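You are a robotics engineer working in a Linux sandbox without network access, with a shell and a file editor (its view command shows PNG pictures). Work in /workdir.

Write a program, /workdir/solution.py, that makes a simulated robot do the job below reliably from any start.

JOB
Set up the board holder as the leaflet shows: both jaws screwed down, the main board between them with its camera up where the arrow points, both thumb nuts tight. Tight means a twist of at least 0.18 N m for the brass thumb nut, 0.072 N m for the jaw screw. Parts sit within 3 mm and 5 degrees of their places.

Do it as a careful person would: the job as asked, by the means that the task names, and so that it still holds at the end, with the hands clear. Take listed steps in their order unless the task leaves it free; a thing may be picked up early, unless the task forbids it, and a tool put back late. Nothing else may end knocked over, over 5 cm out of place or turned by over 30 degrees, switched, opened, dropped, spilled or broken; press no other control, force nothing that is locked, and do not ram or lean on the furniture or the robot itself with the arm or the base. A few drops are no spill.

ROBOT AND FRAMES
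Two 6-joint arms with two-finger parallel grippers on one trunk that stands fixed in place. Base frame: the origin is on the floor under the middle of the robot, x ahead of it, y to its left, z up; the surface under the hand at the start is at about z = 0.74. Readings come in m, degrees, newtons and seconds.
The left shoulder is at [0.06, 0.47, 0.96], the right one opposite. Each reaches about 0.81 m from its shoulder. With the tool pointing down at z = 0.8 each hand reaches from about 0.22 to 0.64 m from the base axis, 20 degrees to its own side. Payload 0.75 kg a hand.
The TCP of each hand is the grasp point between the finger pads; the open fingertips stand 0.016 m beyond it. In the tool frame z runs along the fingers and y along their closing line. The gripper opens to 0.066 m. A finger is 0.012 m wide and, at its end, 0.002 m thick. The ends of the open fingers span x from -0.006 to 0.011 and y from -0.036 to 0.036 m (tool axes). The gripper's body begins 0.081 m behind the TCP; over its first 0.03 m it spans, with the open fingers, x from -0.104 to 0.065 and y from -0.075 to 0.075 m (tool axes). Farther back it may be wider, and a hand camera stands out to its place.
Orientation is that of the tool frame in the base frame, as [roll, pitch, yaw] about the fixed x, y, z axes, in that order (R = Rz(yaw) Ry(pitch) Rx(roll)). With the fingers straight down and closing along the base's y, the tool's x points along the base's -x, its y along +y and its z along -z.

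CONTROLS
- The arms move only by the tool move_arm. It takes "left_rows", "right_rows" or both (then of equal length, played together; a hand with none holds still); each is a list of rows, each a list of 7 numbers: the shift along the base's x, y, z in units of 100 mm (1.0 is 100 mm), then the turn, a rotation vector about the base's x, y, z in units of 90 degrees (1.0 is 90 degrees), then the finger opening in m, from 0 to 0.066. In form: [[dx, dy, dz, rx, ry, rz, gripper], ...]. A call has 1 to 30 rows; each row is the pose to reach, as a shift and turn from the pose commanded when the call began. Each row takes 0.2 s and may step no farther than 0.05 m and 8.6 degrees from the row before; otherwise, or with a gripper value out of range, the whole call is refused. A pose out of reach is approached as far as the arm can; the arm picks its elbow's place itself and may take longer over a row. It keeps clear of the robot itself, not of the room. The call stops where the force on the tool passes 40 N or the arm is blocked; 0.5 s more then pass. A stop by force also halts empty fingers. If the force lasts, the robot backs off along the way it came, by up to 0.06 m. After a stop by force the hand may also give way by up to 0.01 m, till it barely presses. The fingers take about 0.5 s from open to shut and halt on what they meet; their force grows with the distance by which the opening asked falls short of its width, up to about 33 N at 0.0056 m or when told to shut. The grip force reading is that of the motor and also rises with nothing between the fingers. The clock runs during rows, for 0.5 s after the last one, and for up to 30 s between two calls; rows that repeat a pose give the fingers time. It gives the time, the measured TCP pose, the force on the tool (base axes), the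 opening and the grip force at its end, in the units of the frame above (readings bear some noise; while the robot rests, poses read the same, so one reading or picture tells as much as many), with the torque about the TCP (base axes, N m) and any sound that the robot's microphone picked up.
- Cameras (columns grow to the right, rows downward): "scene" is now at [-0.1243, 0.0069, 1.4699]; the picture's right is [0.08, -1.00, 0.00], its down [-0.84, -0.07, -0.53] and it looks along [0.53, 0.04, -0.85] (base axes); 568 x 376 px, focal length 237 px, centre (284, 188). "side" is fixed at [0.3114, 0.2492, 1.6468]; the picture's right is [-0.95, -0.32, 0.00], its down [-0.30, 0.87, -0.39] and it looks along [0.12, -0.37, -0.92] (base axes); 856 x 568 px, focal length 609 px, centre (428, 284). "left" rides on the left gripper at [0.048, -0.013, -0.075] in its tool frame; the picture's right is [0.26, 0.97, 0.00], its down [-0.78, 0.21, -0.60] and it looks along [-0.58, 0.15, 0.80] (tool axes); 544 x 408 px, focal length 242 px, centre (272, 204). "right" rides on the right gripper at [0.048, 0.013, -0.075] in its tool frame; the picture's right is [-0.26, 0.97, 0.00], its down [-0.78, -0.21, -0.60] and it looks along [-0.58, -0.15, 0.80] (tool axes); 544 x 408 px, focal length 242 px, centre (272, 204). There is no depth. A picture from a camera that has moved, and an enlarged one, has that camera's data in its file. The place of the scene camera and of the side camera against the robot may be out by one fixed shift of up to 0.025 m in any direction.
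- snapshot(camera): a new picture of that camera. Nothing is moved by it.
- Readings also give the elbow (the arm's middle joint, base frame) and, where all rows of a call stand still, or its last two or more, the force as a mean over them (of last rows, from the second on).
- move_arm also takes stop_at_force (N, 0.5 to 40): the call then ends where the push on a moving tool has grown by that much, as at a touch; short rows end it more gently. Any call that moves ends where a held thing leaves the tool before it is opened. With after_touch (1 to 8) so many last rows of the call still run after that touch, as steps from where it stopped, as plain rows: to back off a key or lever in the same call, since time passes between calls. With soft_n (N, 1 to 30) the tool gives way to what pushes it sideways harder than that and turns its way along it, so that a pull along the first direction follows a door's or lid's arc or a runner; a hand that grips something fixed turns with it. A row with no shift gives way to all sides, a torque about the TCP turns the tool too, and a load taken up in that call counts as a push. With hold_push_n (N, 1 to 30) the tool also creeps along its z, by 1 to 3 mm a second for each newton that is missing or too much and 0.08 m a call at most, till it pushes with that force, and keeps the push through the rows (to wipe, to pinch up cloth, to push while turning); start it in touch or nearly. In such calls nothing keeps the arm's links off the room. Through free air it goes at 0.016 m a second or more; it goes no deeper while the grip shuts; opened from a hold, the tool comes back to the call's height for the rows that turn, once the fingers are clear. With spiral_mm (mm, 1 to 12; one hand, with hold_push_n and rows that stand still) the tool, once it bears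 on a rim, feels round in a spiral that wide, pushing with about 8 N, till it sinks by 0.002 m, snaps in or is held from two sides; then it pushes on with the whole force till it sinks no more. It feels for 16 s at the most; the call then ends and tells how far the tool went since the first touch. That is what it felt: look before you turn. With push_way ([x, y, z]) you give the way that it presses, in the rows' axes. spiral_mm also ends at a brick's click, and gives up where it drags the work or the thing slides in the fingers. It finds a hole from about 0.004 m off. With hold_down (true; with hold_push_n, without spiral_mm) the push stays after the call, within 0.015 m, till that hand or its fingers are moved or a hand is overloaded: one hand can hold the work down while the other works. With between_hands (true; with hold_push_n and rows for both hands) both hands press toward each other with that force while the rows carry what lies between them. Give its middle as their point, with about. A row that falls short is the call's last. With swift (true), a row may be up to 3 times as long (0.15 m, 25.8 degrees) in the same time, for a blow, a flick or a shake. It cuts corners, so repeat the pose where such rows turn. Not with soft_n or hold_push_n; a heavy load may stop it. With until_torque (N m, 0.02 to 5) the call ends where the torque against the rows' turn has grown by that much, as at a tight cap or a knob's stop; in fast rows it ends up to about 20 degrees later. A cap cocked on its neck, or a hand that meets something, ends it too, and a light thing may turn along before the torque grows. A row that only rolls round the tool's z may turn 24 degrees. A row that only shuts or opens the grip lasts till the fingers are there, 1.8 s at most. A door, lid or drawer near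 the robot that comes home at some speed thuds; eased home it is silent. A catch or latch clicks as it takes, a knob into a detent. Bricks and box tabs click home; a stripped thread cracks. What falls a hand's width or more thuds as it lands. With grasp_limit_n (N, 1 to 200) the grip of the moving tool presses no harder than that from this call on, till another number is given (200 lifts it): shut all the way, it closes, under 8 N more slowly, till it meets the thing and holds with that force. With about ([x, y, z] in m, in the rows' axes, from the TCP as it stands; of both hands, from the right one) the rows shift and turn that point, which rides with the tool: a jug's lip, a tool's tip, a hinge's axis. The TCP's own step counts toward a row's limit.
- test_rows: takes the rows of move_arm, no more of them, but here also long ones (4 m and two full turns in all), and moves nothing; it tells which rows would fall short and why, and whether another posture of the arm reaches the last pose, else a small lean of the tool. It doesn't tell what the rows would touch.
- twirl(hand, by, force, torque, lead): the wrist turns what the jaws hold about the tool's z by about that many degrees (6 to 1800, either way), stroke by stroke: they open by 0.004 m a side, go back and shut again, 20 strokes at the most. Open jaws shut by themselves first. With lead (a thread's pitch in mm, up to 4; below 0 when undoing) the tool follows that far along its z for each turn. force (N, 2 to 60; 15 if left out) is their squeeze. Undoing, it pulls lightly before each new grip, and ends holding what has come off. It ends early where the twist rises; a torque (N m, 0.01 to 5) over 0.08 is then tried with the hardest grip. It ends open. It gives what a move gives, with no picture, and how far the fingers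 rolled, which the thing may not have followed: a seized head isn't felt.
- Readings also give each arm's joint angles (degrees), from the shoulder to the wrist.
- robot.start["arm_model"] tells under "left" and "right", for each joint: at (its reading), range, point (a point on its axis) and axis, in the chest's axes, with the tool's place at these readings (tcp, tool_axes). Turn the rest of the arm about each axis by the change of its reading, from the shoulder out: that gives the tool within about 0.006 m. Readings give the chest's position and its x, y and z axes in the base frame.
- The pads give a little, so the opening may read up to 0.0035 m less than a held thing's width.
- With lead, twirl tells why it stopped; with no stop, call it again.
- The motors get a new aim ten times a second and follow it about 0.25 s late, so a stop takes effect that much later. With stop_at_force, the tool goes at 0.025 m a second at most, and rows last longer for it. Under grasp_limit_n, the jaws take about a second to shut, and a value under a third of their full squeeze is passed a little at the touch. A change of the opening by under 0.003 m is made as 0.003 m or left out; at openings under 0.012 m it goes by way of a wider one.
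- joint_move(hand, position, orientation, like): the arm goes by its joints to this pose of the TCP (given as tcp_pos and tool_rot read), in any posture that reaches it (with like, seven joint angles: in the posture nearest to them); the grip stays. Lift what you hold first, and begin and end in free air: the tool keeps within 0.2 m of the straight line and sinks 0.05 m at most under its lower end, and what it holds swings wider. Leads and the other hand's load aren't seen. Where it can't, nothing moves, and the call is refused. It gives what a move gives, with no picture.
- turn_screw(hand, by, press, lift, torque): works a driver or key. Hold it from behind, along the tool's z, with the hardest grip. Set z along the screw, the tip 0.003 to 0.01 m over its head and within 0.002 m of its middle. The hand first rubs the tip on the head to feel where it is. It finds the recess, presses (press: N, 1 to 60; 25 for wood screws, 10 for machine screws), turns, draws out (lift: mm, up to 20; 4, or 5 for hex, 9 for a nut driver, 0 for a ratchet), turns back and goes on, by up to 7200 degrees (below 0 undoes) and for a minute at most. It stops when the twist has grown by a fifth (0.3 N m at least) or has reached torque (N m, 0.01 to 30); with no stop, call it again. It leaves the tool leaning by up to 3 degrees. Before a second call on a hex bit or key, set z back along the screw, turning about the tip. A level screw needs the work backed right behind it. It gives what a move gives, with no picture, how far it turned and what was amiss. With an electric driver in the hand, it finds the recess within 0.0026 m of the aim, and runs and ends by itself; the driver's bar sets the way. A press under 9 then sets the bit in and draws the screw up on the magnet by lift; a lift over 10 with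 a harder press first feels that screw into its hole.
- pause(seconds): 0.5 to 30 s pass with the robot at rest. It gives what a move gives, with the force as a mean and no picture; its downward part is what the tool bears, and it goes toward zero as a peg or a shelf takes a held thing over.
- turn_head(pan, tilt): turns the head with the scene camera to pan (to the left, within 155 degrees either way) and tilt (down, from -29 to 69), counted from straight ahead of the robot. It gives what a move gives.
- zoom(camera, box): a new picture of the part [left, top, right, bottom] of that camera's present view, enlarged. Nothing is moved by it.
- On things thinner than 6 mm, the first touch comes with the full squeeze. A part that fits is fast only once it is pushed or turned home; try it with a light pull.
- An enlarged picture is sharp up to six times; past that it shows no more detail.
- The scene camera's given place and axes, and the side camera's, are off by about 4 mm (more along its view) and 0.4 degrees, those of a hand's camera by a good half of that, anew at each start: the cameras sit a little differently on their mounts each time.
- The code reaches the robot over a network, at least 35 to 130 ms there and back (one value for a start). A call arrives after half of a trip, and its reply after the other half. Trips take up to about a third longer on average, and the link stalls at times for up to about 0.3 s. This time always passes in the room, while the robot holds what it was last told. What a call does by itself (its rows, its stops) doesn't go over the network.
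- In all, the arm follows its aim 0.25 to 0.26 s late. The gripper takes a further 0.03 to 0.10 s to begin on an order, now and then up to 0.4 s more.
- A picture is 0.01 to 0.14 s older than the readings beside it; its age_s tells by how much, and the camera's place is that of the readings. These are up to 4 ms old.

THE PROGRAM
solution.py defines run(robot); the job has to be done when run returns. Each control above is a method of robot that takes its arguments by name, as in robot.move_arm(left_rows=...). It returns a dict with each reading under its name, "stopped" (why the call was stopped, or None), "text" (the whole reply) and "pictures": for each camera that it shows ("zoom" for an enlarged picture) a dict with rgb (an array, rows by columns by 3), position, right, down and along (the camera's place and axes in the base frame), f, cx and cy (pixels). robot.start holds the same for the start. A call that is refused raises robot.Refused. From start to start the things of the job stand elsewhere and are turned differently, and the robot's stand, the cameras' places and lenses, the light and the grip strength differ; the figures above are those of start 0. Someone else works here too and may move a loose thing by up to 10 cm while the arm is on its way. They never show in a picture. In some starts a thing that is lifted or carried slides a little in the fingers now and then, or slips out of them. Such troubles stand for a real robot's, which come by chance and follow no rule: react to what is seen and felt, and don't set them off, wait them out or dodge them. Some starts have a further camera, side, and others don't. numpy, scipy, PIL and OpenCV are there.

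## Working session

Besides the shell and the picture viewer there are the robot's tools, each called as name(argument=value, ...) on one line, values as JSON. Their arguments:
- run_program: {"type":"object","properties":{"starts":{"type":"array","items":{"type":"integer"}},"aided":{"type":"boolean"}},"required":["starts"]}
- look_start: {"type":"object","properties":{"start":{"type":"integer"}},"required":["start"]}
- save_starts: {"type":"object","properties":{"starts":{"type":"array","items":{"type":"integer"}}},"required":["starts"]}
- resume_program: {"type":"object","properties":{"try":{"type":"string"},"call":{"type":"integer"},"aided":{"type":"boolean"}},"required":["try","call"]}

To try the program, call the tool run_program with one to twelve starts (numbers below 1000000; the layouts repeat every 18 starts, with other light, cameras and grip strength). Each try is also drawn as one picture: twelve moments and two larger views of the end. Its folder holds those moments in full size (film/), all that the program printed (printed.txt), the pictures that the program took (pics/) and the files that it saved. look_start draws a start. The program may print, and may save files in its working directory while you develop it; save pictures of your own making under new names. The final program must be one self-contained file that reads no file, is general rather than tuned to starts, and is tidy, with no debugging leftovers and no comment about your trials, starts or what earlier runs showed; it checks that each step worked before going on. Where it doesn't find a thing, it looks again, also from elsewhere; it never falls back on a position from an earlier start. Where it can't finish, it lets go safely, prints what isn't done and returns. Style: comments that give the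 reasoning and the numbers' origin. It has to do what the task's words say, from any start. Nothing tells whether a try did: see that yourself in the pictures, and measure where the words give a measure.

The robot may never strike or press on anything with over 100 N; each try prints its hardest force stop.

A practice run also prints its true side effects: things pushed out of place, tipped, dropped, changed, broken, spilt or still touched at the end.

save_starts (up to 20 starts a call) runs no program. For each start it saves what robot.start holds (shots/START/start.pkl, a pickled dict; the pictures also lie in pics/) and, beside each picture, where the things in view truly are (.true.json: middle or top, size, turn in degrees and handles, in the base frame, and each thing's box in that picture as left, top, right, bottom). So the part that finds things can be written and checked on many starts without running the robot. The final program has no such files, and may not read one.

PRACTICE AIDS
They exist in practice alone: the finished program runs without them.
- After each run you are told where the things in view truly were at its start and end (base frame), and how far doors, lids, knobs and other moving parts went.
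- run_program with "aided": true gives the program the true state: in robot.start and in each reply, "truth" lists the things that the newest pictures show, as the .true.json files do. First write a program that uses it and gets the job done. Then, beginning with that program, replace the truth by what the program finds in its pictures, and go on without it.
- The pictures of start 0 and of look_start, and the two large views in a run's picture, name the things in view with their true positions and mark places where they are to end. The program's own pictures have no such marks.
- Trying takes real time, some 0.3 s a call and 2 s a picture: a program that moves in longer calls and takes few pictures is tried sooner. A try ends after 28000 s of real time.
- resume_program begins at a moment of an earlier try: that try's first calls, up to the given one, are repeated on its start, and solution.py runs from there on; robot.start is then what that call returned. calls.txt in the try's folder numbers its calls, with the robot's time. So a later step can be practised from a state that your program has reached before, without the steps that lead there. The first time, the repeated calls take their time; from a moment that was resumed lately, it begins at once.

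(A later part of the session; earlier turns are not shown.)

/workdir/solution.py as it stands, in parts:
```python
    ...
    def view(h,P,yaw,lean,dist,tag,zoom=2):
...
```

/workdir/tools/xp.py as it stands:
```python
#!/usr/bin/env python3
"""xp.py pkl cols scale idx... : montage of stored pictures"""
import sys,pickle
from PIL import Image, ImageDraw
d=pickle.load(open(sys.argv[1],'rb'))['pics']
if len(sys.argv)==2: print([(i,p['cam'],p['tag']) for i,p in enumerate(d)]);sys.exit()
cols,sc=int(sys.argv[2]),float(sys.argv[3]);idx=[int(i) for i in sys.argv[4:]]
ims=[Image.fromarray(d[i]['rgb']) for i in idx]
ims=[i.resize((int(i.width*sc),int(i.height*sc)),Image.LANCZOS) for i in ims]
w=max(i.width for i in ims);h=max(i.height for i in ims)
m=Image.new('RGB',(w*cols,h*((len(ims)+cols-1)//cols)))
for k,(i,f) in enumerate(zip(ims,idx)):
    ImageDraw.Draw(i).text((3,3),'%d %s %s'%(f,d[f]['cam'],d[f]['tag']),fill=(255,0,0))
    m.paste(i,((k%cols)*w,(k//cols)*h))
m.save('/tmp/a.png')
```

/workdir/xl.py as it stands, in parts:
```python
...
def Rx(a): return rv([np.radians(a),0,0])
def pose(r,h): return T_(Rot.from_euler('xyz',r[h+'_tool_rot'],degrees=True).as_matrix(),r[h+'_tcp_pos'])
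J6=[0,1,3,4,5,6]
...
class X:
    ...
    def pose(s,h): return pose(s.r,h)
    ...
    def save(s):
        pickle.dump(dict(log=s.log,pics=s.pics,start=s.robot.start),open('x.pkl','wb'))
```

View /tmp/a.png

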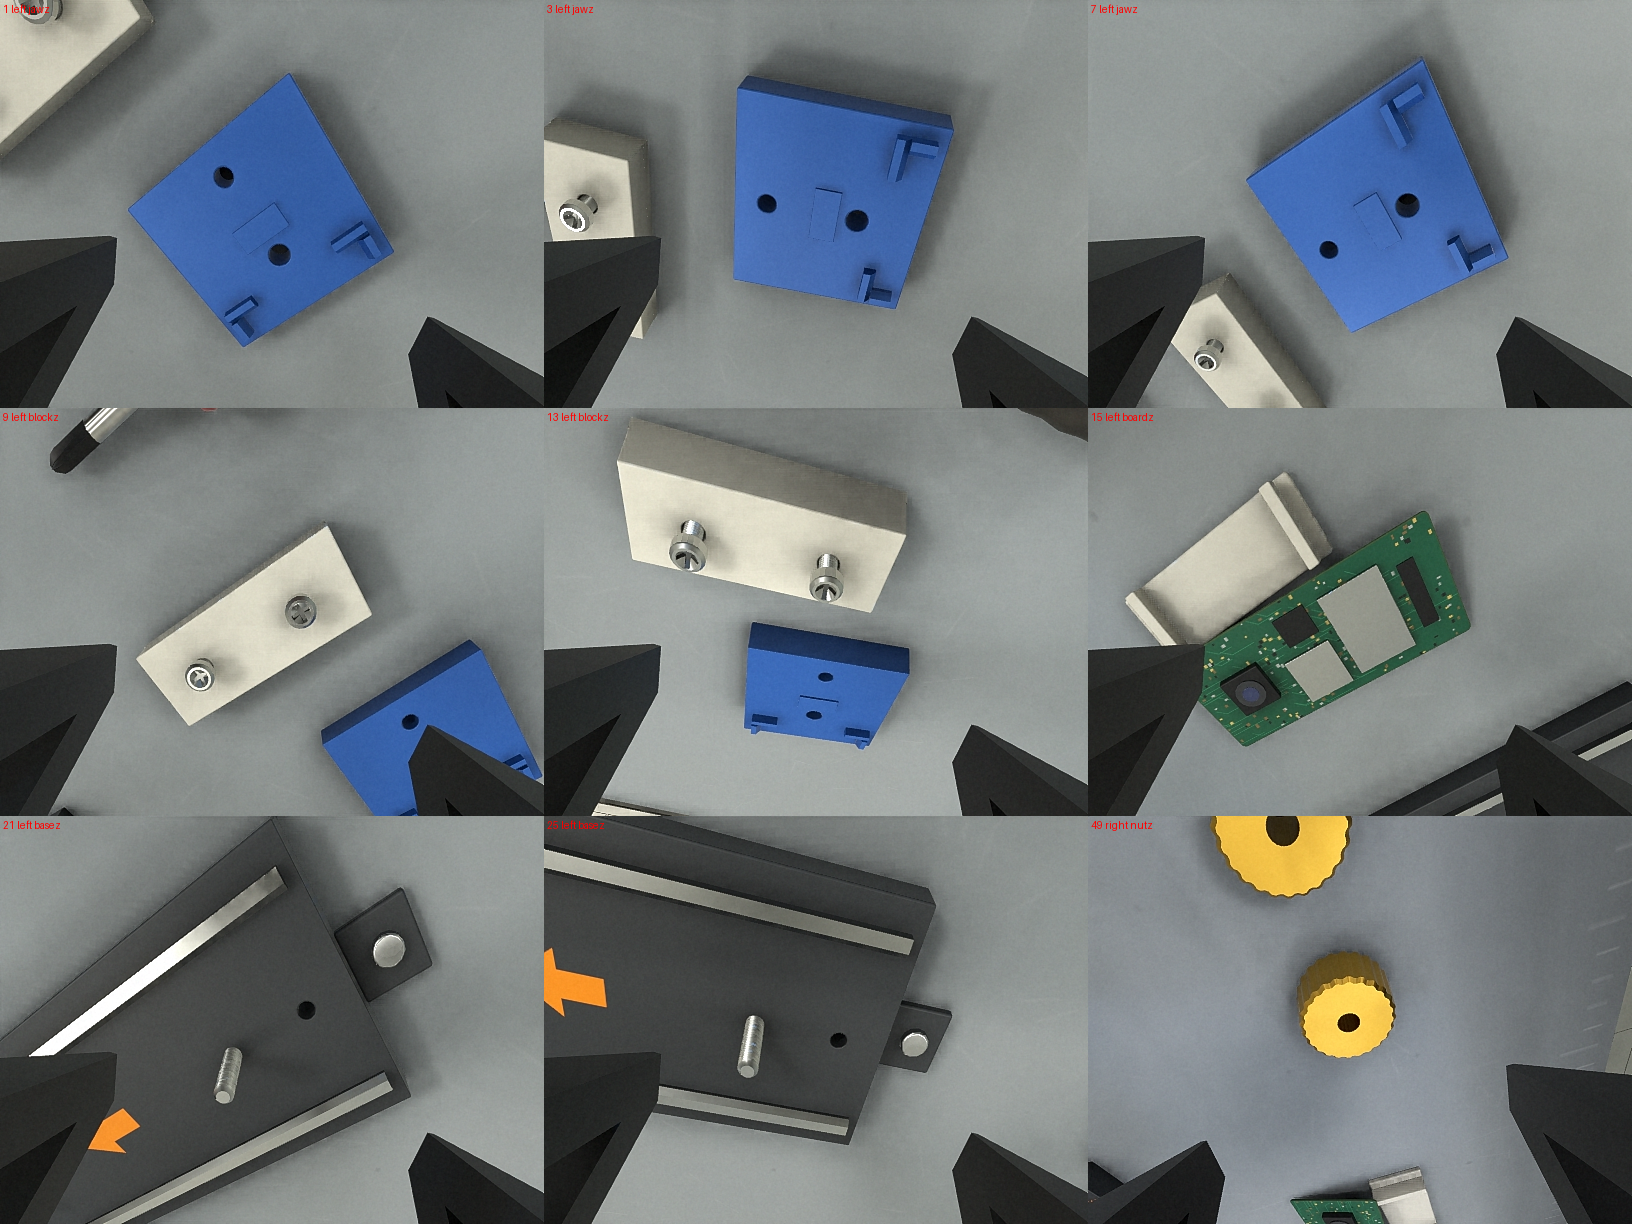

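```bash
cd /workdir; tools/xp.py runs/005_start6/x.pkl 2 1 44 45; python3 -c "
import pickle,sys
sys.path.insert(0,'.')
from xl import *
d=pickle.load(open('runs/005_start6/x.pkl','rb'))['pics']
for i in (44,45):
    p=d[i];T=pose(p['r'],'left');v=T[:3,3]-p['position'];z=v@p['along'];print(p['f']/z/1000,'px/mm', p['cx']+p['f']*(v@p['right'])/z,p['cy']+p['f']*(v@p['down'])/z, T[:3,:3].T@v/np.linalg.norm(v))
for i in (32,58,33):
    p=d[i];T=pose(p['r'],p['cam']);print(T[:3,:3].T@(p['position']-T[:3,3]),[T[:3,:3].T@p[k] for k in('right','down','along')],p['f'],p['cx'],p['cy'])
"
```

```text
3.632471923942459 px/mm 293.49677854177514 266.4794950427896 [ 0.9017 -0.1447  0.4075]
3.614646712662999 px/mm 303.31372236990364 256.95242375643784 [-0.151  -0.8951  0.4196]
[ 0.0478 -0.012  -0.0753] [array([0.2555, 0.9668, 0.0005]), array([-0.7763,  0.2055, -0.596 ]), array([-0.5761,  0.1519,  0.8031])] 241.8 272.0 204.0
[ 0.0481  0.0126 -0.074 ] [array([-0.2556,  0.9668, -0.0001]), array([-0.7756, -0.2051, -0.5969]), array([-0.5771, -0.1524,  0.8023])] 241.8 272.0 204.0
[ 0.0478 -0.012  -0.0753] [array([0.2555, 0.9668, 0.0005]), array([-0.7763,  0.2055, -0.596 ]), array([-0.5761,  0.1519,  0.8031])] 483.6 272.0 228.0
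```

View /tmp/a.png

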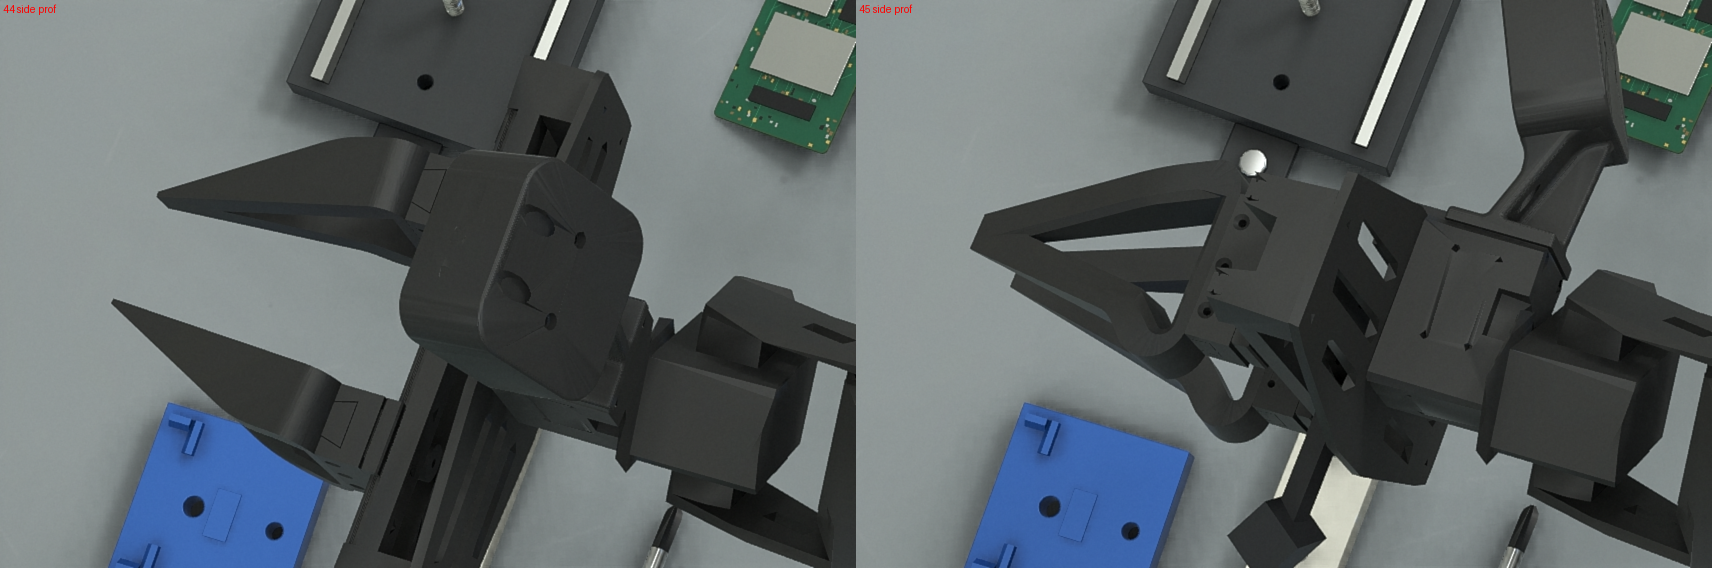

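```bash
mkdir -p /workdir/src; cd /workdir; cat > src/a_geom.py <<'E'
import cv2
import numpy as np
from scipy.spatial import ConvexHull
from scipy.spatial.transform import Rotation

# ----------------------------------------------------------------------------------------------
# Geometry. Lengths are in mm throughout, angles in radians unless a name says degrees.
# ----------------------------------------------------------------------------------------------

UP = np.array([0.0, 0.0, 1.0])
rad, deg, norm = np.radians, np.degrees, np.linalg.norm


def unit(v):
    return np.asarray(v, float) / (norm(v, axis=-1, keepdims=True) + 1e-12)


def exp(w):
    return cv2.Rodrigues(np.asarray(w, float))[0]


def log(R):
    return Rotation.from_matrix(R).as_rotvec()


def frame(R=np.eye(3), p=(0, 0, 0)):
    T = np.eye(4)
    T[:3, :3], T[:3, 3] = R, p
    return T


def shift(x=0.0, y=0.0, z=0.0):
    return frame(p=(x, y, z))


def flat(x, y, z, yaw):
    return frame(exp(UP * yaw), (x, y, z))


def inv(T):
    return frame(T[:3, :3].T, -T[:3, :3].T @ T[:3, 3])


def carry(T, P):
    return np.asarray(P, float) @ T[:3, :3].T + T[:3, 3]


def yaw_of(T):
    return np.arctan2(T[1, 0], T[0, 0])


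def tilt_of(T):
    return np.arccos(np.clip(T[2, 2], -1, 1))


def wrap(a, period=2 * np.pi):
    return (a + period / 2) % period - period / 2


def nudge(T, d):
    """T shifted by d[:3] and turned about its own origin by d[3:], both in the outer axes."""
    return frame(exp(d[3:]) @ T[:3, :3], T[:3, 3] + d[:3])


def gap(A, B):
    """The nudge that takes B to A."""
    return np.r_[A[:3, 3] - B[:3, 3], log(A[:3, :3] @ B[:3, :3].T)]


def ring(x, y, z, r, n=12):
    a = np.arange(n) * 2 * np.pi / n
    return np.c_[x + r * np.cos(a), y + r * np.sin(a), np.full(n, float(z))]


def corners(xs, ys, zs):
    return np.array([[x, y, z] for x in xs for y in ys for z in zs], float)


class Solid:
    """A convex body, for telling what it hides and how near something comes to it."""

    def __init__(self, points):
        self.points = np.asarray(points, float)
        self.planes = np.unique(ConvexHull(self.points).equations.round(5), axis=0)

    def hides(self, eye, P, grow):
        a = self.planes[:, :3] @ eye + self.planes[:, 3] - grow
        b = P @ self.planes[:, :3].T + self.planes[:, 3] - grow
        t = a / np.where(np.abs(a - b) < 1e-9, 1e-9, a - b)
        enter = np.where((a > 0) & (b <= 0), t, 0).max(1)
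        leave = np.where((a <= 0) & (b > 0), t, 1).min(1)
        return (enter < leave) & ~((a > 0) & (b > 0)).any(1)

    def distance(self, P):
        return (P @ self.planes[:, :3].T + self.planes[:, 3]).max(-1)
E
cat > src/b_edges.py <<'E'


# ----------------------------------------------------------------------------------------------
# Pictures, and fitting the edges of a known shape to them
# ----------------------------------------------------------------------------------------------

ANY, DARK, LIGHT, BLUE, GREEN, WARM = range(6)   # what an edge has on its inner side


def tints(rgb):
    """How strongly each kind shows; ratios, so that shade and brightness hardly count."""
    r, g, b = rgb[..., 0], rgb[..., 1], rgb[..., 2]
    total = r + g + b + 20
    light = 0.5 * np.log(total)
    return np.stack([0 * total, -light, light, (b - r) / total, (2 * g - r - b) / total,
                     (r - b) / total], -1)


class View:
    """A picture with its camera. Points are given in the camera's axes (right, down, along)."""

    def __init__(self, picture):
        self.rgb = cv2.GaussianBlur(picture["rgb"].astype(np.float32), (0, 0), 0.7)
        self.f, self.c = picture["f"], np.array([picture["cx"], picture["cy"]], float)
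        axes = np.array([picture[k] for k in ("right", "down", "along")]).T
        self.told = frame(Rotation.from_matrix(axes).as_matrix(), np.array(picture["position"]) * 1000)
        self.size = np.array(self.rgb.shape[1::-1])
        self.blockers = []   # (solid, its pose in the camera, margin): what is known to be in the way

    def pixel(self, P):
        return self.c + self.f * P[..., :2] / np.maximum(P[..., 2:], 1.0)

    def ray(self, uv):
        xy = (np.asarray(uv, float) - self.c) / self.f
        return np.concatenate([xy, np.ones_like(xy[..., :1])], -1)

    def colour(self, uv):
        uv = (uv - 0.5).astype(np.float32)
        return cv2.remap(self.rgb, uv[..., 0], uv[..., 1], cv2.INTER_LINEAR, borderMode=cv2.BORDER_REPLICATE)

    def shows(self, P, others=()):
        uv = self.pixel(P)
        ok = (P[:, 2] > 10) & (uv > 4).all(1) & (uv < self.size - 4).all(1)
        for solid, pose, margin in [*self.blockers, *others]:
            back = inv(pose)
            ok[ok] = ~solid.hides(back[:3, 3], carry(back, P[ok]), margin)
        return ok


class Shape:
    """Edge samples of a part. Each has a place, a tangent, a way out of the part and a kind, and
    counts where its first face looks toward the eye and (for an outline) its second looks away."""

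    def __init__(self, spacing=2.0):
        self.spacing, self.rows, self.posts, self.solids, self.table = spacing, [], [], [], None

    def add(self, P, tangent, out, kind, front=UP, back=(0, 0, 0)):
        parts = [np.broadcast_to(np.asarray(v, float), P.shape) for v in (P, tangent, out, front, back)]
        self.rows.append(np.c_[np.hstack(parts), np.full(len(P), kind)])
        self.table = None

    def line(self, a, b, out, kind, front=UP, back=(0, 0, 0), n=None):
        a, b = np.asarray(a, float), np.asarray(b, float)
        n = n or max(2, round(norm(b - a) / self.spacing))
        self.add(a + np.outer((np.arange(n) + 1) / (n + 1), b - a), unit(b - a), out, kind, front, back)

    def patch(self, xy, z, kind):
        """A flat mark, its corners given anticlockwise."""
        P = np.c_[np.asarray(xy, float), np.full(len(xy), float(z))]
        for a, b in zip(P, np.roll(P, -1, 0)):
            self.line(a, b, np.cross(unit(b - a), UP), kind)

    def circle(self, x, y, z, r, kind, n=16, front=UP):
        out = ring(0, 0, 0, 1, n)
        self.add(out * r + (x, y, z), np.cross(UP, out), out, kind, front)

    def box(self, xs, ys, zs, kind, crease=ANY, inset=0.0, foot=True):
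        """An upright box: its outline, and with crease the top's edges over the sides in view."""
        self.solids.append(Solid(corners(xs, ys, zs)))
        xy = np.array([[xs[0], ys[0], 0], [xs[1], ys[0], 0], [xs[1], ys[1], 0], [xs[0], ys[1], 0]], float)
        low, high = UP * zs[0], UP * zs[1]
        for a, b in zip(xy, np.roll(xy, -1, 0)):
            along = unit(b - a)
            out, p, q = np.cross(along, UP), a + along * inset, b - along * inset
            self.line(p + high, q + high, out, kind, UP, out)
            if foot:
                self.line(p + low, q + low, out - UP, kind, out)
            if crease is not None:
                self.line(p + high, q + high, out, crease, unit(out - 0.15 * UP))
            if zs[1] - zs[0] > 8 and not inset:
                self.line(b + low, b + high, out + along, kind, out, along)
                self.line(b + low, b + high, out + along, kind, along, out)

    def post(self, x, y, r, z0, z1, kind, n=5, solid=True):
        """An upright cylinder, whose flanks depend on where it is seen from."""
        self.posts.append((x, y, r, np.linspace(z0, z1, n + 2)[1:-1], kind))
        if solid:
            self.solids.append(Solid(np.r_[ring(x, y, z0, r), ring(x, y, z1, r)]))

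    def samples(self, eye):
        if self.table is None:
            self.table = np.vstack(self.rows) if self.rows else np.zeros((0, 16))
        S = self.table
        look = unit(eye - S[:, :3])
        S = S[((S[:, 9:12] * look).sum(1) > 0.02) & ((S[:, 12:15] * look).sum(1) <= 0)]
        rows = [S[:, [0, 1, 2, 3, 4, 5, 6, 7, 8, 15]]]
        for x, y, r, zs, kind in self.posts:
            to = (eye - (x, y, 0)) * (1, 1, 0)
            c = r / max(norm(to), 1e-6)
            for side in (-1, 1) if c < 0.5 else ():
                out = unit(to) * c + side * np.cross(UP, unit(to)) * np.sqrt(1 - c * c)
                rows.append([[x + r * out[0], y + r * out[1], z, *UP, *out, kind] for z in zs])
        S = np.vstack(rows)
        for solid in self.solids:
            S = S[~solid.hides(eye, S[:, :3], -0.35)]
        return S


def find_edges(view, shape, pose, reach, others=()):
    """For each sample in view, the three best edges within reach pixels across it."""
    S = shape.samples(inv(pose)[:3, 3])
    S = S[view.shows(carry(pose, S[:, :3]), others)]
    if len(S) < 6:
        return None
    uv = view.pixel(carry(pose, S[:, :3]))
    along = unit(view.pixel(carry(pose, S[:, :3] + 0.1 * S[:, 3:6])) - uv)
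    across = np.c_[along[:, 1], -along[:, 0]]
    outward = view.pixel(carry(pose, S[:, :3] + 0.1 * S[:, 6:9])) - uv
    across *= np.where((across * outward).sum(1) < 0, -1, 1)[:, None]
    s = np.arange(-reach - 3, reach + 3.01, 0.5)
    line = uv[:, None] + s[:, None] * across[:, None]
    colours = sum(view.colour(line + k * along[:, None]) for k in (-1, 0, 1)) / 3
    step = norm(colours[:, 8:-4] - colours[:, 4:-8], axis=2)
    kind = S[:, 9].astype(int)
    tint = tints(colours)[np.arange(len(S)), :, kind]
    fall = tint[:, 1:-11] - tint[:, 11:-1]
    fitting = np.where(kind[:, None] == ANY, 1.0, np.clip(fall / 0.12, 0, 1))
    left, mid, right = step[:, :-2], step[:, 1:-1], step[:, 2:]
    score = np.where((mid > left) & (mid >= right) & (mid > 7), np.sqrt(mid) * fitting[:, 1:-1], 0)
    place = s[7:-7] + 0.25 * (left - right) / np.minimum(left - 2 * mid + right, -1e-6)
    best = np.argsort(-score, 1)[:, :3]
    score, place = np.take_along_axis(score, best, 1), np.take_along_axis(place, best, 1)
    place[(score < 0.45 * score[:, :1]) | (score < 1.5)] = 1e3
    return S, across, (across * uv).sum(1)[:, None] + place


def misfit(view, pose, found):
    """How far each sample lies from its nearest edge, and how a nudge of the pose changes that."""
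    S, across, edges = found
    P = carry(pose, S[:, :3])
    off = edges - (across * view.pixel(P)).sum(1)[:, None]
    off = off[np.arange(len(S)), np.abs(off).argmin(1)]
    G = view.f / P[:, 2:] * np.c_[across, -(across * P[:, :2]).sum(1) / P[:, 2]]
    return off, np.c_[G, np.cross(P - pose[:3, 3], G)]


class Fit:
    """A part's pose in a camera, the information of that pose, and the share of edges that agree."""

    def __init__(self, pose, info=np.zeros((6, 6)), share=0.0, count=0):
        self.pose, self.info, self.share, self.count = pose, info, share, count


def fit(view, shape, pose, reaches=(10, 5, 3, 2), prior=None, others=()):
    """Pulls the shape onto the picture's edges. The prior is a pose and its information."""
    mean, firm = prior or (pose, spread(30, 0.5))
    for reach in reaches:
        found = find_edges(view, shape, pose, reach, others)
        if found is None:
            return Fit(pose)
        for width in np.maximum(1.5, reach * np.array([1.3, 1.0, 0.8, 0.6])):
            off, J = misfit(view, pose, found)
            # Neighbouring samples err together, so each counts as good to a sixth of the width,
            # and as no better than 0.8 px.
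            weight = np.clip(1 - (off / width) ** 2, 0, 1) ** 2 / max(0.8, width / 6) ** 2
            info = J.T @ (J * weight[:, None])
            pose = nudge(pose, np.linalg.solve(info + firm, J.T @ (weight * off) + firm @ gap(mean, pose)))
    agree = np.abs(misfit(view, pose, found)[0]) < 1.0
    return Fit(pose, info, agree.mean(), int(agree.sum()))


def spread(mm, turn, R=np.eye(3)):
    """The information of a pose that is uncertain by so much along and about the axes of R."""
    B = np.kron(np.eye(2), R)
    return B @ np.diag(1 / np.r_[np.broadcast_to(mm, 3), np.broadcast_to(turn, 3)] ** 2) @ B.T
E
cat > dev.py <<'E'
"""loads the source parts for offline work"""
import glob,pickle,sys,os,time,json
for _f in sorted(glob.glob('/workdir/src/[a-y]_*.py')): exec(compile(open(_f).read(),_f,'exec'))
from PIL import Image
np.set_printoptions(precision=2,suppress=True,linewidth=200)
def draw(view,items,sc=1,crop=None,text=''):
    im=cv2.resize(np.clip(view.rgb,0,255).astype(np.uint8),None,fx=sc,fy=sc,interpolation=cv2.INTER_CUBIC)
    for it in items:
        shape,pose=it[:2];others=it[2] if len(it)>2 else ()
        fd=find_edges(view,shape,pose,2,others)
        if fd is None: continue
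        off=misfit(view,pose,fd)[0]
        for u,o in zip(view.pixel(carry(pose,fd[0][:,:3])),off):
            cv2.circle(im,tuple(((u*sc-.5)*16).astype(int)),14,(0,255,0) if abs(o)<1 else (255,0,0),-1,cv2.LINE_AA,4)
    if crop is not None: im=im[int(crop[1]*sc):int(crop[3]*sc),int(crop[0]*sc):int(crop[2]*sc)].copy()
    cv2.putText(im,text,(4,14),0,.5,(255,0,255),1)
    return im
def sheet(ims,cols,out='/tmp/a.png'):
    h=max(i.shape[0] for i in ims);w=max(i.shape[1] for i in ims)
    M=np.zeros((h*((len(ims)+cols-1)//cols),w*cols,3),np.uint8)
    for k,i in enumerate(ims): M[k//cols*h:k//cols*h+i.shape[0],k%cols*w:k%cols*w+i.shape[1]]=i
    Image.fromarray(M).save(out)
def loadpic(path):
    p=json.load(open(path[:-4]+'.json'));p={k:np.array(v) if isinstance(v,list) else v for k,v in p.items()}
    p['rgb']=np.array(Image.open(path).convert('RGB'));return p
def rectify(view,pose,xs,ys,z,res):
    X,Y=np.meshgrid(np.arange(xs[0],xs[1],1/res),np.arange(ys[1],ys[0],-1/res))
    return np.clip(view.colour(view.pixel(carry(pose,np.stack([X,Y,X*0+z],-1)))),0,255).astype(np.uint8)
E
cat > /tmp/g.py <<'E'
exec(open('/workdir/dev.py').read())
def grid(im,xs,ys,res,st=10):
    im=im.copy()
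    for x in range(int(np.ceil(xs[0]/st))*st,int(xs[1]),st):
        u=int((x-xs[0])*res);im[::4,u]=(255,0,0);cv2.putText(im,str(x),(u+1,10),0,.33,(255,255,0))
    for y in range(int(np.ceil(ys[0]/st))*st+0,int(ys[1]),st):
        v=min(int((ys[1]-y)*res),len(im)-1);im[v,::4]=(255,0,0);cv2.putText(im,str(y),(1,v-1),0,.33,(255,255,0))
    return im
if __name__=='__main__':
    v=View(loadpic('runs/002_start12/pics/016_zoom.png'))
    W=inv(v.told)
    a=grid(rectify(v,W@flat(486+2.5,-77+2,740,-np.pi/2),(-140,140),(-55,55),12,5),(-140,140),(-55,55),5)
    v=View(loadpic('runs/002_start12/pics/002_zoom.png'))
    b=grid(rectify(v,inv(v.told)@flat(602+2.5,32+4.7,740,rad(60)),(-40,40),(-40,40),11,7),(-40,40),(-40,40),7,5)
    v=View(loadpic('runs/002_start12/pics/004_zoom.png'))
    c=grid(rectify(v,inv(v.told)@flat(353+2.5,-37+4.7,749,rad(-89))@frame(exp([rad(-20),0,0])),(-60,60),(-40,40),0,7),(-60,60),(-40,40),7,5)
    sheet([a,np.hstack([b,c])],1)
E
python3 /tmp/g.py
```

```text
(no output)
```

View /tmp/a.png

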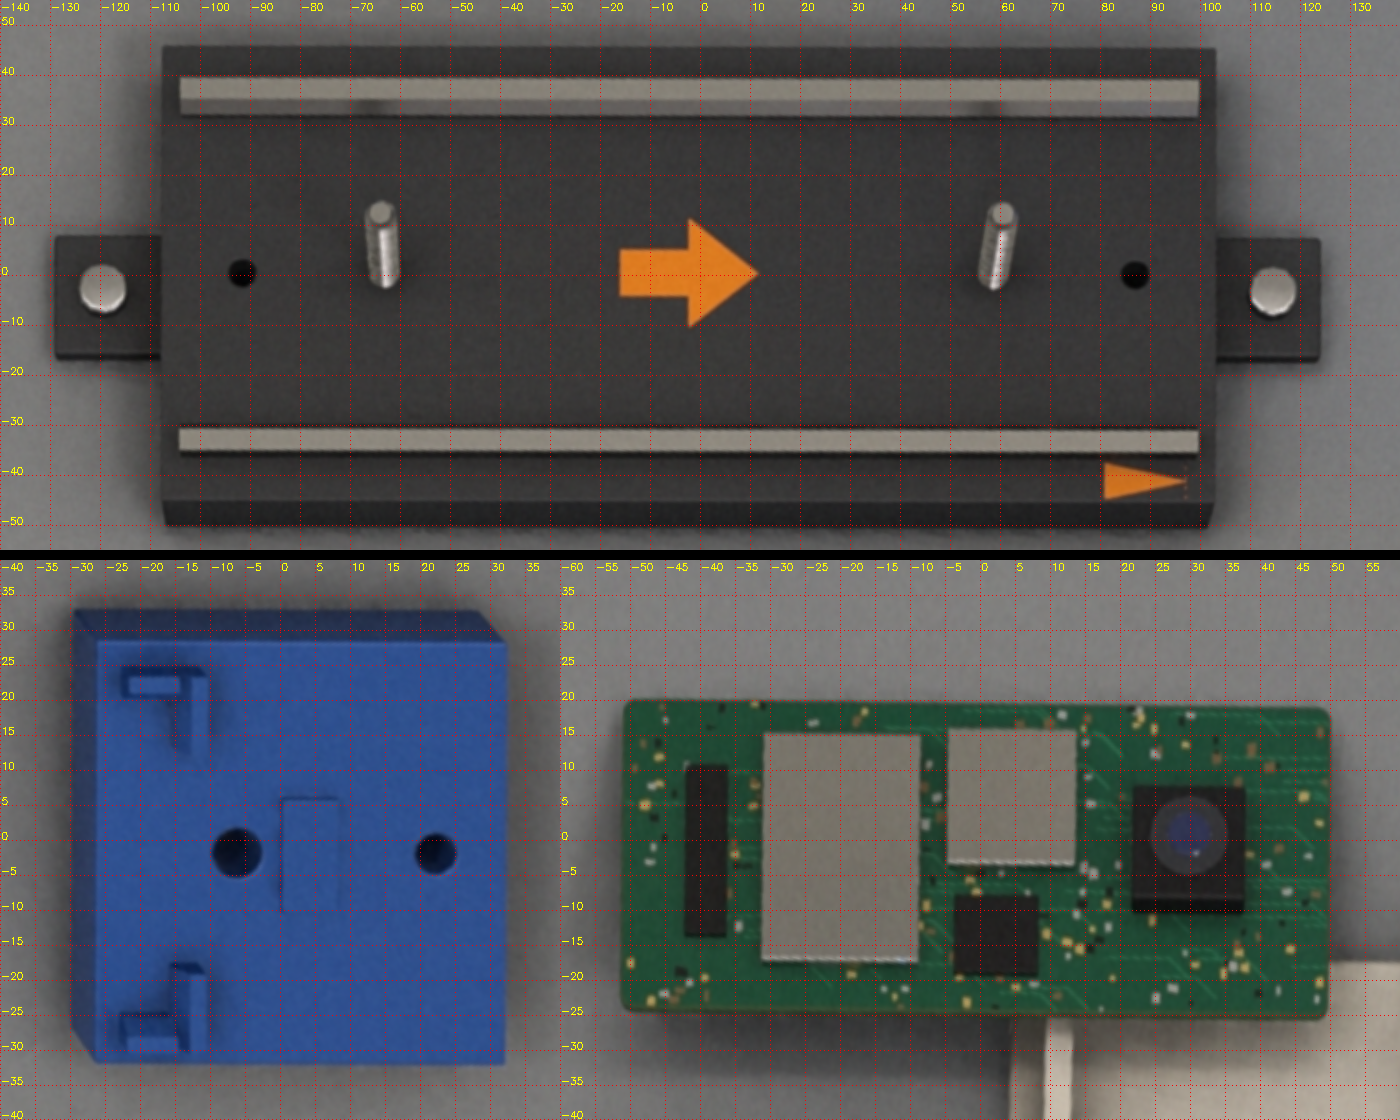

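```bash
cd /workdir; cat >> src/b_edges.py <<'E'


def seek(view, shape, pose, span, prior=None, others=(), tries=3):
    """Fits a shape that may lie up to span pixels from where it is expected."""
    small = cv2.GaussianBlur(tints(view.rgb).astype(np.float32), (0, 0), 2.5)
    gy, gx = np.gradient(small, axis=(0, 1))
    steps = np.arange(-span, span + 1, 3.0)
    moves = np.stack(np.meshgrid(steps, steps), -1).reshape(-1, 2)
    guesses = []
    for roll in rad([-4, 0, 4]):
        turned = nudge(pose, np.r_[0, 0, 0, unit(pose[:3, 3]) * roll])
        found = find_edges(view, shape, turned, 2, others)
        if found is None:
            continue
        S, across = found[0][::2], found[1][::2]
        uv = view.pixel(carry(turned, S[:, :3]))
        at = np.clip((uv + moves[:, None]).astype(int), 0, view.size - 1)
        kind = S[:, 9].astype(int)
        pick = (at[..., 1], at[..., 0], np.where(kind == ANY, LIGHT, kind))
        fall = -(gx[pick] * across[:, 0] + gy[pick] * across[:, 1])
        score = np.clip(np.where(kind == ANY, 0.5 * np.abs(fall), fall), -0.005, 0.025).sum(1)
        for _ in range(tries):
            k, middle = score.argmax(), uv.mean(0)
            swing = np.cross(unit(view.ray(middle)), unit(view.ray(middle + moves[k])))
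            guesses.append((score[k], frame(exp(swing)) @ turned))
            score[norm(moves - moves[k], axis=1) < 9] = -1e9
    guesses.sort(key=lambda g: -g[0])
    fits = [fit(view, shape, g, (12, 8, 5, 3, 2), prior, others) for _, g in guesses[:tries + 2]]
    return max(fits, key=lambda f: f.count, default=Fit(pose))
E
cat > /tmp/bundle.py <<'E'
exec(open('/workdir/dev.py').read())
def bundle(views,poses,make,par,free,iters=4,others=None):
    par=dict(par);others=others or [()]*len(views)
    for it in range(iters):
        sh=make(**par);rows=[];n=len(free)
        A=np.eye(n)/3**2;b=np.zeros(n)
        shs=[make(**{**par,k:par[k]+0.01}) for k in free]
        for i,v in enumerate(views):
            poses[i]=fit(v,sh,poses[i],(3,2),others=others[i]).pose
            fd=find_edges(v,sh,poses[i],4 if it<2 else 2,others[i]);off,J=misfit(v,poses[i],fd)
            S=fd[0];D=[]
            eye=inv(poses[i])[:3,3]
            from scipy.spatial import cKDTree
            for s2 in shs:
                S2=s2.samples(eye);key=lambda S:np.c_[S[:,:3],S[:,3:9]*3]
                dd,k=cKDTree(key(S2)).query(key(S));d=(S2[k,:3]-S[:,:3])/0.01;d[dd>0.05]=0
                D.append((J[:,:3]*(d@poses[i][:3,:3].T)).sum(1))
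            D=np.array(D).T;w=np.clip(1-(off/(4 if it<2 else 1.5))**2,0,1)**2/0.4**2
            Jw=J*w[:,None];H=np.linalg.inv(J.T@Jw+1e-6*np.eye(6));C=Jw.T@D
            A+=D.T@(D*w[:,None])-C.T@H@C;b+=D.T@(w*off)-C.T@H@(Jw.T@off)
        d=np.linalg.solve(A,b)
        for k,x in zip(free,d): par[k]+=x
    sd=np.sqrt(np.diag(np.linalg.inv(A)))
    print(', '.join('%s=%.2f(%.2f)'%(k,par[k],s) for k,s in zip(free,sd)))
    return par
def finger_solids(g):
    out=[]
    for s in(1,-1):
        P=[[x,s*(g/2+y),z] for x,y,z in[(-6,0,16),(6,0,16),(-6,2,16),(6,2,16),(22,0,-45),(-22,0,-45),(22,24,-45),(-22,24,-45),(26,0,-60),(-26,0,-60),(26,28,-60),(-26,28,-60)]]
        out.append(Solid(P))
    return out
def tool(r,h): return frame(Rotation.from_euler('xyz',r[h+'_tool_rot'],degrees=True).as_matrix(),np.array(r[h+'_tcp_pos'])*1000)
def hview(p):
    v=View(p)
    if p['cam'] in('left','right'):
        v.tool=inv(v.told)@tool(p['r'],p['cam'])
        v.blockers=[(s,v.tool,2.5) for s in finger_solids(p['r'][p['cam']+'_gripper_width']*1000)]
    return v
def base(L=105,W=45,H=12,hx=89,hr=2.7,sx=61,sr=3,sh=40,st=2,tl=126,tw=12,th=3,bx=116.5,br=4.5,bh=6,rl=101.5,ri=30.5,rm=33.3,ro=36,rh=15,re=13,ah=0.1,a0=14,a1=14,a2=0,aw=4.6,ab=11,t0=83,t1=100,ty=41,tb=3.5):
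    s=Shape();s.box((-L,L),(-W,W),(0,H),DARK,crease=None)
    for k in(1,-1):
        s.circle(k*hx,0,H,hr,DARK);s.post(k*sx,0,sr,H+2,sh-2,LIGHT,8);s.circle(k*sx,0,sh,st,ANY,10)
        s.box(sorted((k*(L-1),k*tl)),(-tw,tw),(0,th),DARK,crease=None,foot=False,inset=2);s.circle(k*bx,0,bh,br,LIGHT)
        s.line((-rl,k*ro,re),(rl,k*ro,re),(0,k,-1),LIGHT,(0,k*.5,1),n=60);s.line((-rl,k*ri,re),(rl,k*ri,re),(0,-k,-1),LIGHT,(0,-k*.5,1),n=60)
        s.line((-rl,k*rm,rh),(rl,k*rm,rh),(0,k,0),ANY,n=40)
    s.patch([(-a0,-aw),(a2,-aw),(a2,-ab),(a1,0),(a2,ab),(a2,aw),(-a0,aw)],H+ah,WARM)
    s.patch([(t0,-ty-tb),(t1,-ty),(t0,-ty+tb)],H+ah,WARM)
    return s
def defaults(f):
    import inspect;return {k:float(v.default) for k,v in inspect.signature(f).parameters.items()}
D=pickle.load(open('/workdir/runs/005_start6/x.pkl','rb'))
if __name__=='__main__':
    idx=[i for i,p in enumerate(D['pics']) if p['tag'].startswith('base')]
    V=[hview(D['pics'][i]) for i in idx];B=flat(436,22,740,-np.pi/2);sh=base();P=[]
    for v in V:
        if v.f<300: f=seek(v,sh,inv(v.told)@B,45)
        else: f=fit(v,sh,P[-1])
        P.append(f.pose)
    v=View(loadpic('runs/002_start12/pics/016_zoom.png'));V.append(v);P.append(fit(v,sh,inv(v.told)@flat(488.5,-72.5,740,-np.pi/2)).pose)
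    par=defaults(base);par=bundle(V,P,base,par,[k for k in par if k!='hx'],6)
    sh=base(**par)
    for v,p in zip(V[:-1],P):
        f=fit(v,sh,p,(2,));g=gap(B@inv(p)@v.tool,v.told@v.tool);print(round(f.share,2),f.count,g[:3],deg(g[3:]))
    sheet([draw(V[i],[(sh,P[i])]) for i in(1,2,5,8,13,15)],3)
E
time python3 /tmp/bundle.py
```

```text
L=105.09(0.02), W=45.35(0.01), H=13.97(0.03), hr=2.75(0.01), sx=60.70(0.01), sr=3.01(0.01), sh=41.52(0.04), st=2.02(0.01), tl=127.44(0.03), tw=12.15(0.02), th=3.33(0.05), bx=117.42(0.02), br=4.63(0.01), bh=6.64(0.04), rl=101.50(3.00), ri=31.29(0.01), rm=32.82(0.01), ro=35.95(0.01), rh=18.21(0.03), re=15.12(0.03), ah=0.42(0.02), a0=13.71(0.02), a1=14.00(0.04), a2=-0.07(0.02), aw=4.65(0.01), ab=11.08(0.04), t0=82.92(0.03), t1=99.74(0.11), ty=41.37(0.02), tb=3.61(0.02)
0.76 361 [3.04 9.02 2.11] [ 1.91  3.07 -2.56]
0.71 308 [2.73 9.44 2.43] [ 1.73  2.98 -2.69]
0.73 591 [3.01 8.37 3.55] [ 0.86  2.97 -3.26]
0.73 362 [3.16 8.29 3.62] [ 0.93  3.02 -3.29]
0.91 423 [ 3.86 10.95  2.21] [ 2.56  2.91 -1.92]
0.82 296 [ 3.55 10.98  1.95] [ 2.57  2.69 -1.91]
0.93 635 [ 4.16 11.94  0.78] [ 3.02  2.08 -1.82]
0.92 553 [ 4.39 12.18  0.85] [ 2.96  2.17 -1.87]
0.92 596 [ 4.26 10.38 -0.69] [ 2.52  2.   -2.5 ]
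0.89 488 [ 4.25 10.32 -0.66] [ 2.58  1.99 -2.47]
0.83 571 [2.46 5.94 0.88] [ 0.86  2.26 -3.41]
0.74 487 [1.91 6.23 0.74] [ 0.78  1.9  -3.53]
0.84 405 [-2.17 -4.15  5.37] [-0.42  0.54 -3.35]
0.77 346 [-2.69 -4.04  5.29] [-0.48  0.22 -3.38]
0.69 553 [-0.46 -6.85  4.73] [-0.82  0.59 -3.16]
0.75 393 [-0.25 -6.76  4.84] [-0.9   0.71 -3.15]
0.88 549 [-3.7  -0.85  4.35] [ 0.48 -0.23 -3.3 ]
0.84 382 [-3.49 -0.74  4.48] [ 0.45 -0.11 -3.3 ]
0.95 671 [-4.46 -2.13  4.26] [ 0.36 -0.12 -3.26]
0.87 559 [-4.06 -1.85  4.56] [ 0.28  0.04 -3.32]
real	0m18.084s
user	0m17.722s
sys	0m0.440s
```

View /tmp/a.png

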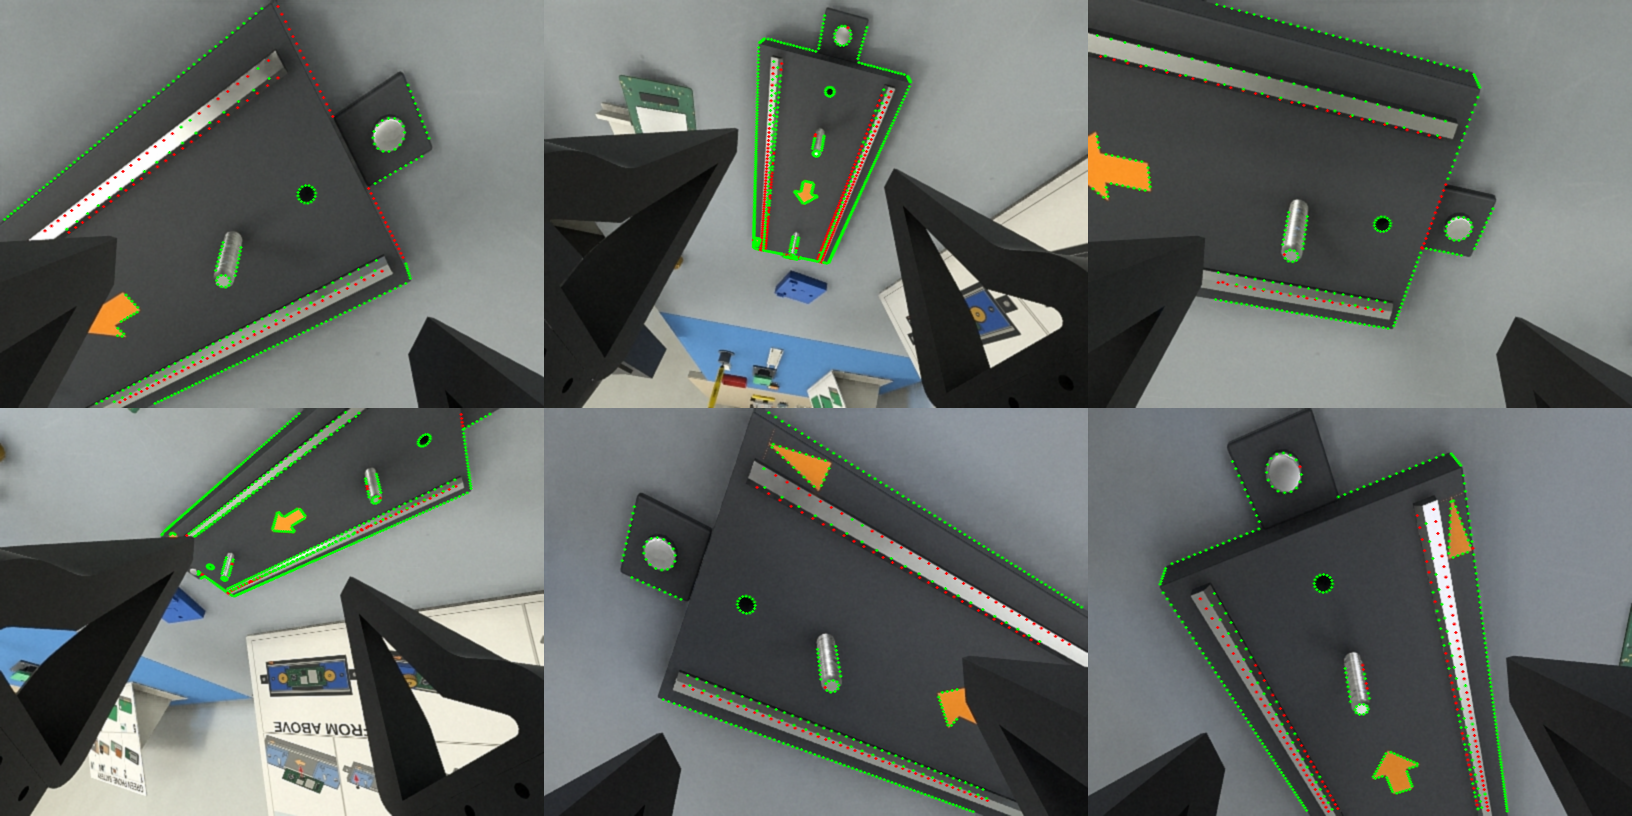

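```bash
cd /workdir; cat > /tmp/b2.py <<'E'
exec(open('/tmp/bundle.py').read().split("if __name__")[0])
def base(L=104,W=45,H=14,hx=88,hr=2.7,sx=60,sr=3,sh=41,st=2,tl=126,tw=12,th=3,bx=116,br=4.5,bh=6.5,ri=30.5,rm=33,ro=37,rh=18,re=15,ah=0.4,a0=13.6,a1=14,a2=0,aw=4.6,ab=11,t0=82,t1=99,ty=41,tb=3.5):
    s=Shape();s.box((-L,L),(-W,W),(0,H),DARK,crease=None);rl=100
    for k in(1,-1):
        s.circle(k*hx,0,H,hr,DARK);s.post(k*sx,0,sr,H+2,sh-2,LIGHT,8);s.circle(k*sx,0,sh,st,ANY,10)
        s.box(sorted((k*(L-1),k*tl)),(-tw,tw),(0,th),DARK,crease=None,foot=False,inset=2);s.circle(k*bx,0,bh,br,LIGHT)
        s.line((-rl,k*ro,rh),(rl,k*ro,rh),(0,k,0),LIGHT,n=60);s.line((-rl,k*ri,re),(rl,k*ri,re),(0,-k,-1),LIGHT,unit((0,-k,.6)),n=60)
        s.line((-rl,k*rm,rh),(rl,k*rm,rh),(0,k,0),ANY,n=40)
    s.patch([(-a0,-aw),(a2,-aw),(a2,-ab),(a1,0),(a2,ab),(a2,aw),(-a0,aw)],H+ah,WARM)
    s.patch([(t0,-ty-tb),(t1,-ty),(t0,-ty+tb)],H+ah,WARM)
    return s
def jaw(L=29,W=30,H=11,sx=-9.5,sr=3.5,hx=18.5,hr=2.9):
    s=Shape();s.box((-L,L),(-W,W),(0,H),BLUE);s.circle(sx,0,H,sr,DARK);s.circle(hx,0,H,hr,DARK);return s
def block(L=35,W=14,H=15,sx=18,hr=4.5,h0=22,h1=26,sr=2.5):
    s=Shape();s.box((-L,L),(-W,W),(0,H),LIGHT,foot=False)
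    for k in(1,-1): s.post(k*sx,0,hr,h0,h1,DARK,3);s.post(k*sx,0,sr,H,h0,DARK,4)
    return s
def board(L=50,W=22,H=1.2,a0=-30,a1=-8,a2=-15,a3=17,ah=2.6,b0=-4,b1=14,b2=0,b3=19,bh=2.6,c0=22,c1=38,c2=-6,c3=10,ch=4.4,d0=-3,d1=9,d2=-16.5,d3=-5,dh=2.2,e0=-41,e1=-35.5,e2=-11,e3=13,eh=2.6):
    s=Shape();s.box((-L,L),(-W,W),(0,H),GREEN,crease=None,inset=3)
    for x0,x1,y0,y1,h,k in[(a0,a1,a2,a3,ah,LIGHT),(b0,b1,b2,b3,bh,LIGHT),(c0,c1,c2,c3,ch,DARK),(d0,d1,d2,d3,dh,DARK),(e0,e1,e2,e3,eh,DARK)]:
        s.box((x0,x1),(y0,y1),(H,h),k,crease=None,foot=k==DARK)
    return s
def group(tag,B,make,fixed,extra=(),it=5):
    idx=[i for i,p in enumerate(D['pics']) if p['tag'].startswith(tag)]
    V=[hview(D['pics'][i]) for i in idx];sh=make();P=[]
    for v in V:
        f=seek(v,sh,inv(v.told)@B,36) if v.f<300 else fit(v,sh,P[-1]);P.append(f.pose)
    for path,T in extra:
        v=View(loadpic(path));V.append(v);P.append(seek(v,sh,inv(v.told)@T,30).pose)
    par=defaults(make);par=bundle(V,P,make,par,[k for k in par if k not in fixed],it);sh=make(**par)
    print([round(fit(v,sh,p,(2,)).share,2).item() for v,p in zip(V,P)])
    return V,P,sh
if __name__=='__main__':
    R='runs/002_start12/pics/'
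    V,P,sh=group('base',flat(436,22,740,-np.pi/2),base,['hx'],[(R+'016_zoom.png',flat(488.5,-72.5,740,-np.pi/2))]);ims=[draw(V[i],[(sh,P[i])]) for i in(1,15)]
    V,P,sh=group('jaw',flat(443,269,740,rad(-177)),jaw,['W'],[(R+'002_zoom.png',flat(604.5,36.7,740,rad(60)))]);ims+=[draw(V[i],[(sh,P[i])]) for i in(3,)]
    pickle.dump((V,P),open('/tmp/jawv.pkl','wb'))
    V,P,sh=group('block',flat(370,237,740,rad(-90)),block,['sx']);ims+=[draw(V[i],[(sh,P[i])]) for i in(3,5)]
    pickle.dump((V,P),open('/tmp/blockv.pkl','wb'))
    V,P,sh=group('board',flat(316,36,747,rad(-94))@frame(exp([rad(-15),0,0])),board,['L']);ims+=[draw(V[i],[(sh,P[i])]) for i in(3,)]
    sheet(ims,3)
E
time python3 /tmp/b2.py
```

```text
L=103.93(0.02), W=44.87(0.01), H=13.60(0.03), hr=2.72(0.01), sx=60.01(0.01), sr=2.98(0.01), sh=40.91(0.03), st=2.00(0.01), tl=126.02(0.03), tw=12.02(0.02), th=3.12(0.05), bx=116.10(0.02), br=4.58(0.01), bh=6.41(0.04), ri=30.97(0.01), rm=32.45(0.01), ro=36.62(0.01), rh=17.85(0.03), re=14.72(0.03), ah=0.50(0.02), a0=13.57(0.02), a1=13.83(0.04), a2=-0.08(0.02), aw=4.59(0.01), ab=10.95(0.04), t0=82.00(0.03), t1=98.66(0.11), ty=40.90(0.02), tb=3.56(0.02)
[0.92, 0.86, 0.87, 0.88, 0.97, 0.87, 0.97, 0.97, 0.98, 0.96, 0.91, 0.88, 0.93, 0.93, 0.84, 0.89, 0.96, 0.97, 0.96, 0.98, 0.96]
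L=29.10(0.02), H=12.14(0.06), sx=-9.10(0.02), sr=3.50(0.01), hx=19.15(0.02), hr=2.91(0.01)
[1.0, 1.0, 1.0, 1.0, 1.0, 1.0, 0.97, 0.96, 1.0]
L=34.98(0.05), W=13.83(0.03), H=15.00(3.00), hr=4.45(0.02), h0=22.00(3.00), h1=26.00(3.00), sr=3.26(0.04)
[1.0, 0.92, 0.88, 0.86, 0.86, 0.89]
W=22.08(0.04), H=0.88(0.10), a0=-30.05(0.05), a1=-8.05(0.05), a2=-15.00(3.00), a3=16.17(0.07), ah=2.39(0.13), b0=-4.02(0.05), b1=14.03(0.05), b2=-0.00(3.00), b3=17.20(0.07), bh=2.37(0.13), c0=22.20(0.04), c1=37.91(0.06), c2=-7.86(0.05), c3=7.95(0.08), ch=4.19(0.14), d0=-3.07(0.04), d1=8.98(0.06), d2=-17.03(0.05), d3=-5.98(0.07), dh=1.69(0.13), e0=-41.20(0.03), e1=-35.04(0.03), e2=-11.99(0.06), e3=12.45(0.08), eh=1.19(0.12)
[0.98, 0.98, 0.98, 0.98, 0.98, 0.98]
real	0m20.128s
user	0m19.714s
sys	0m0.579s
```

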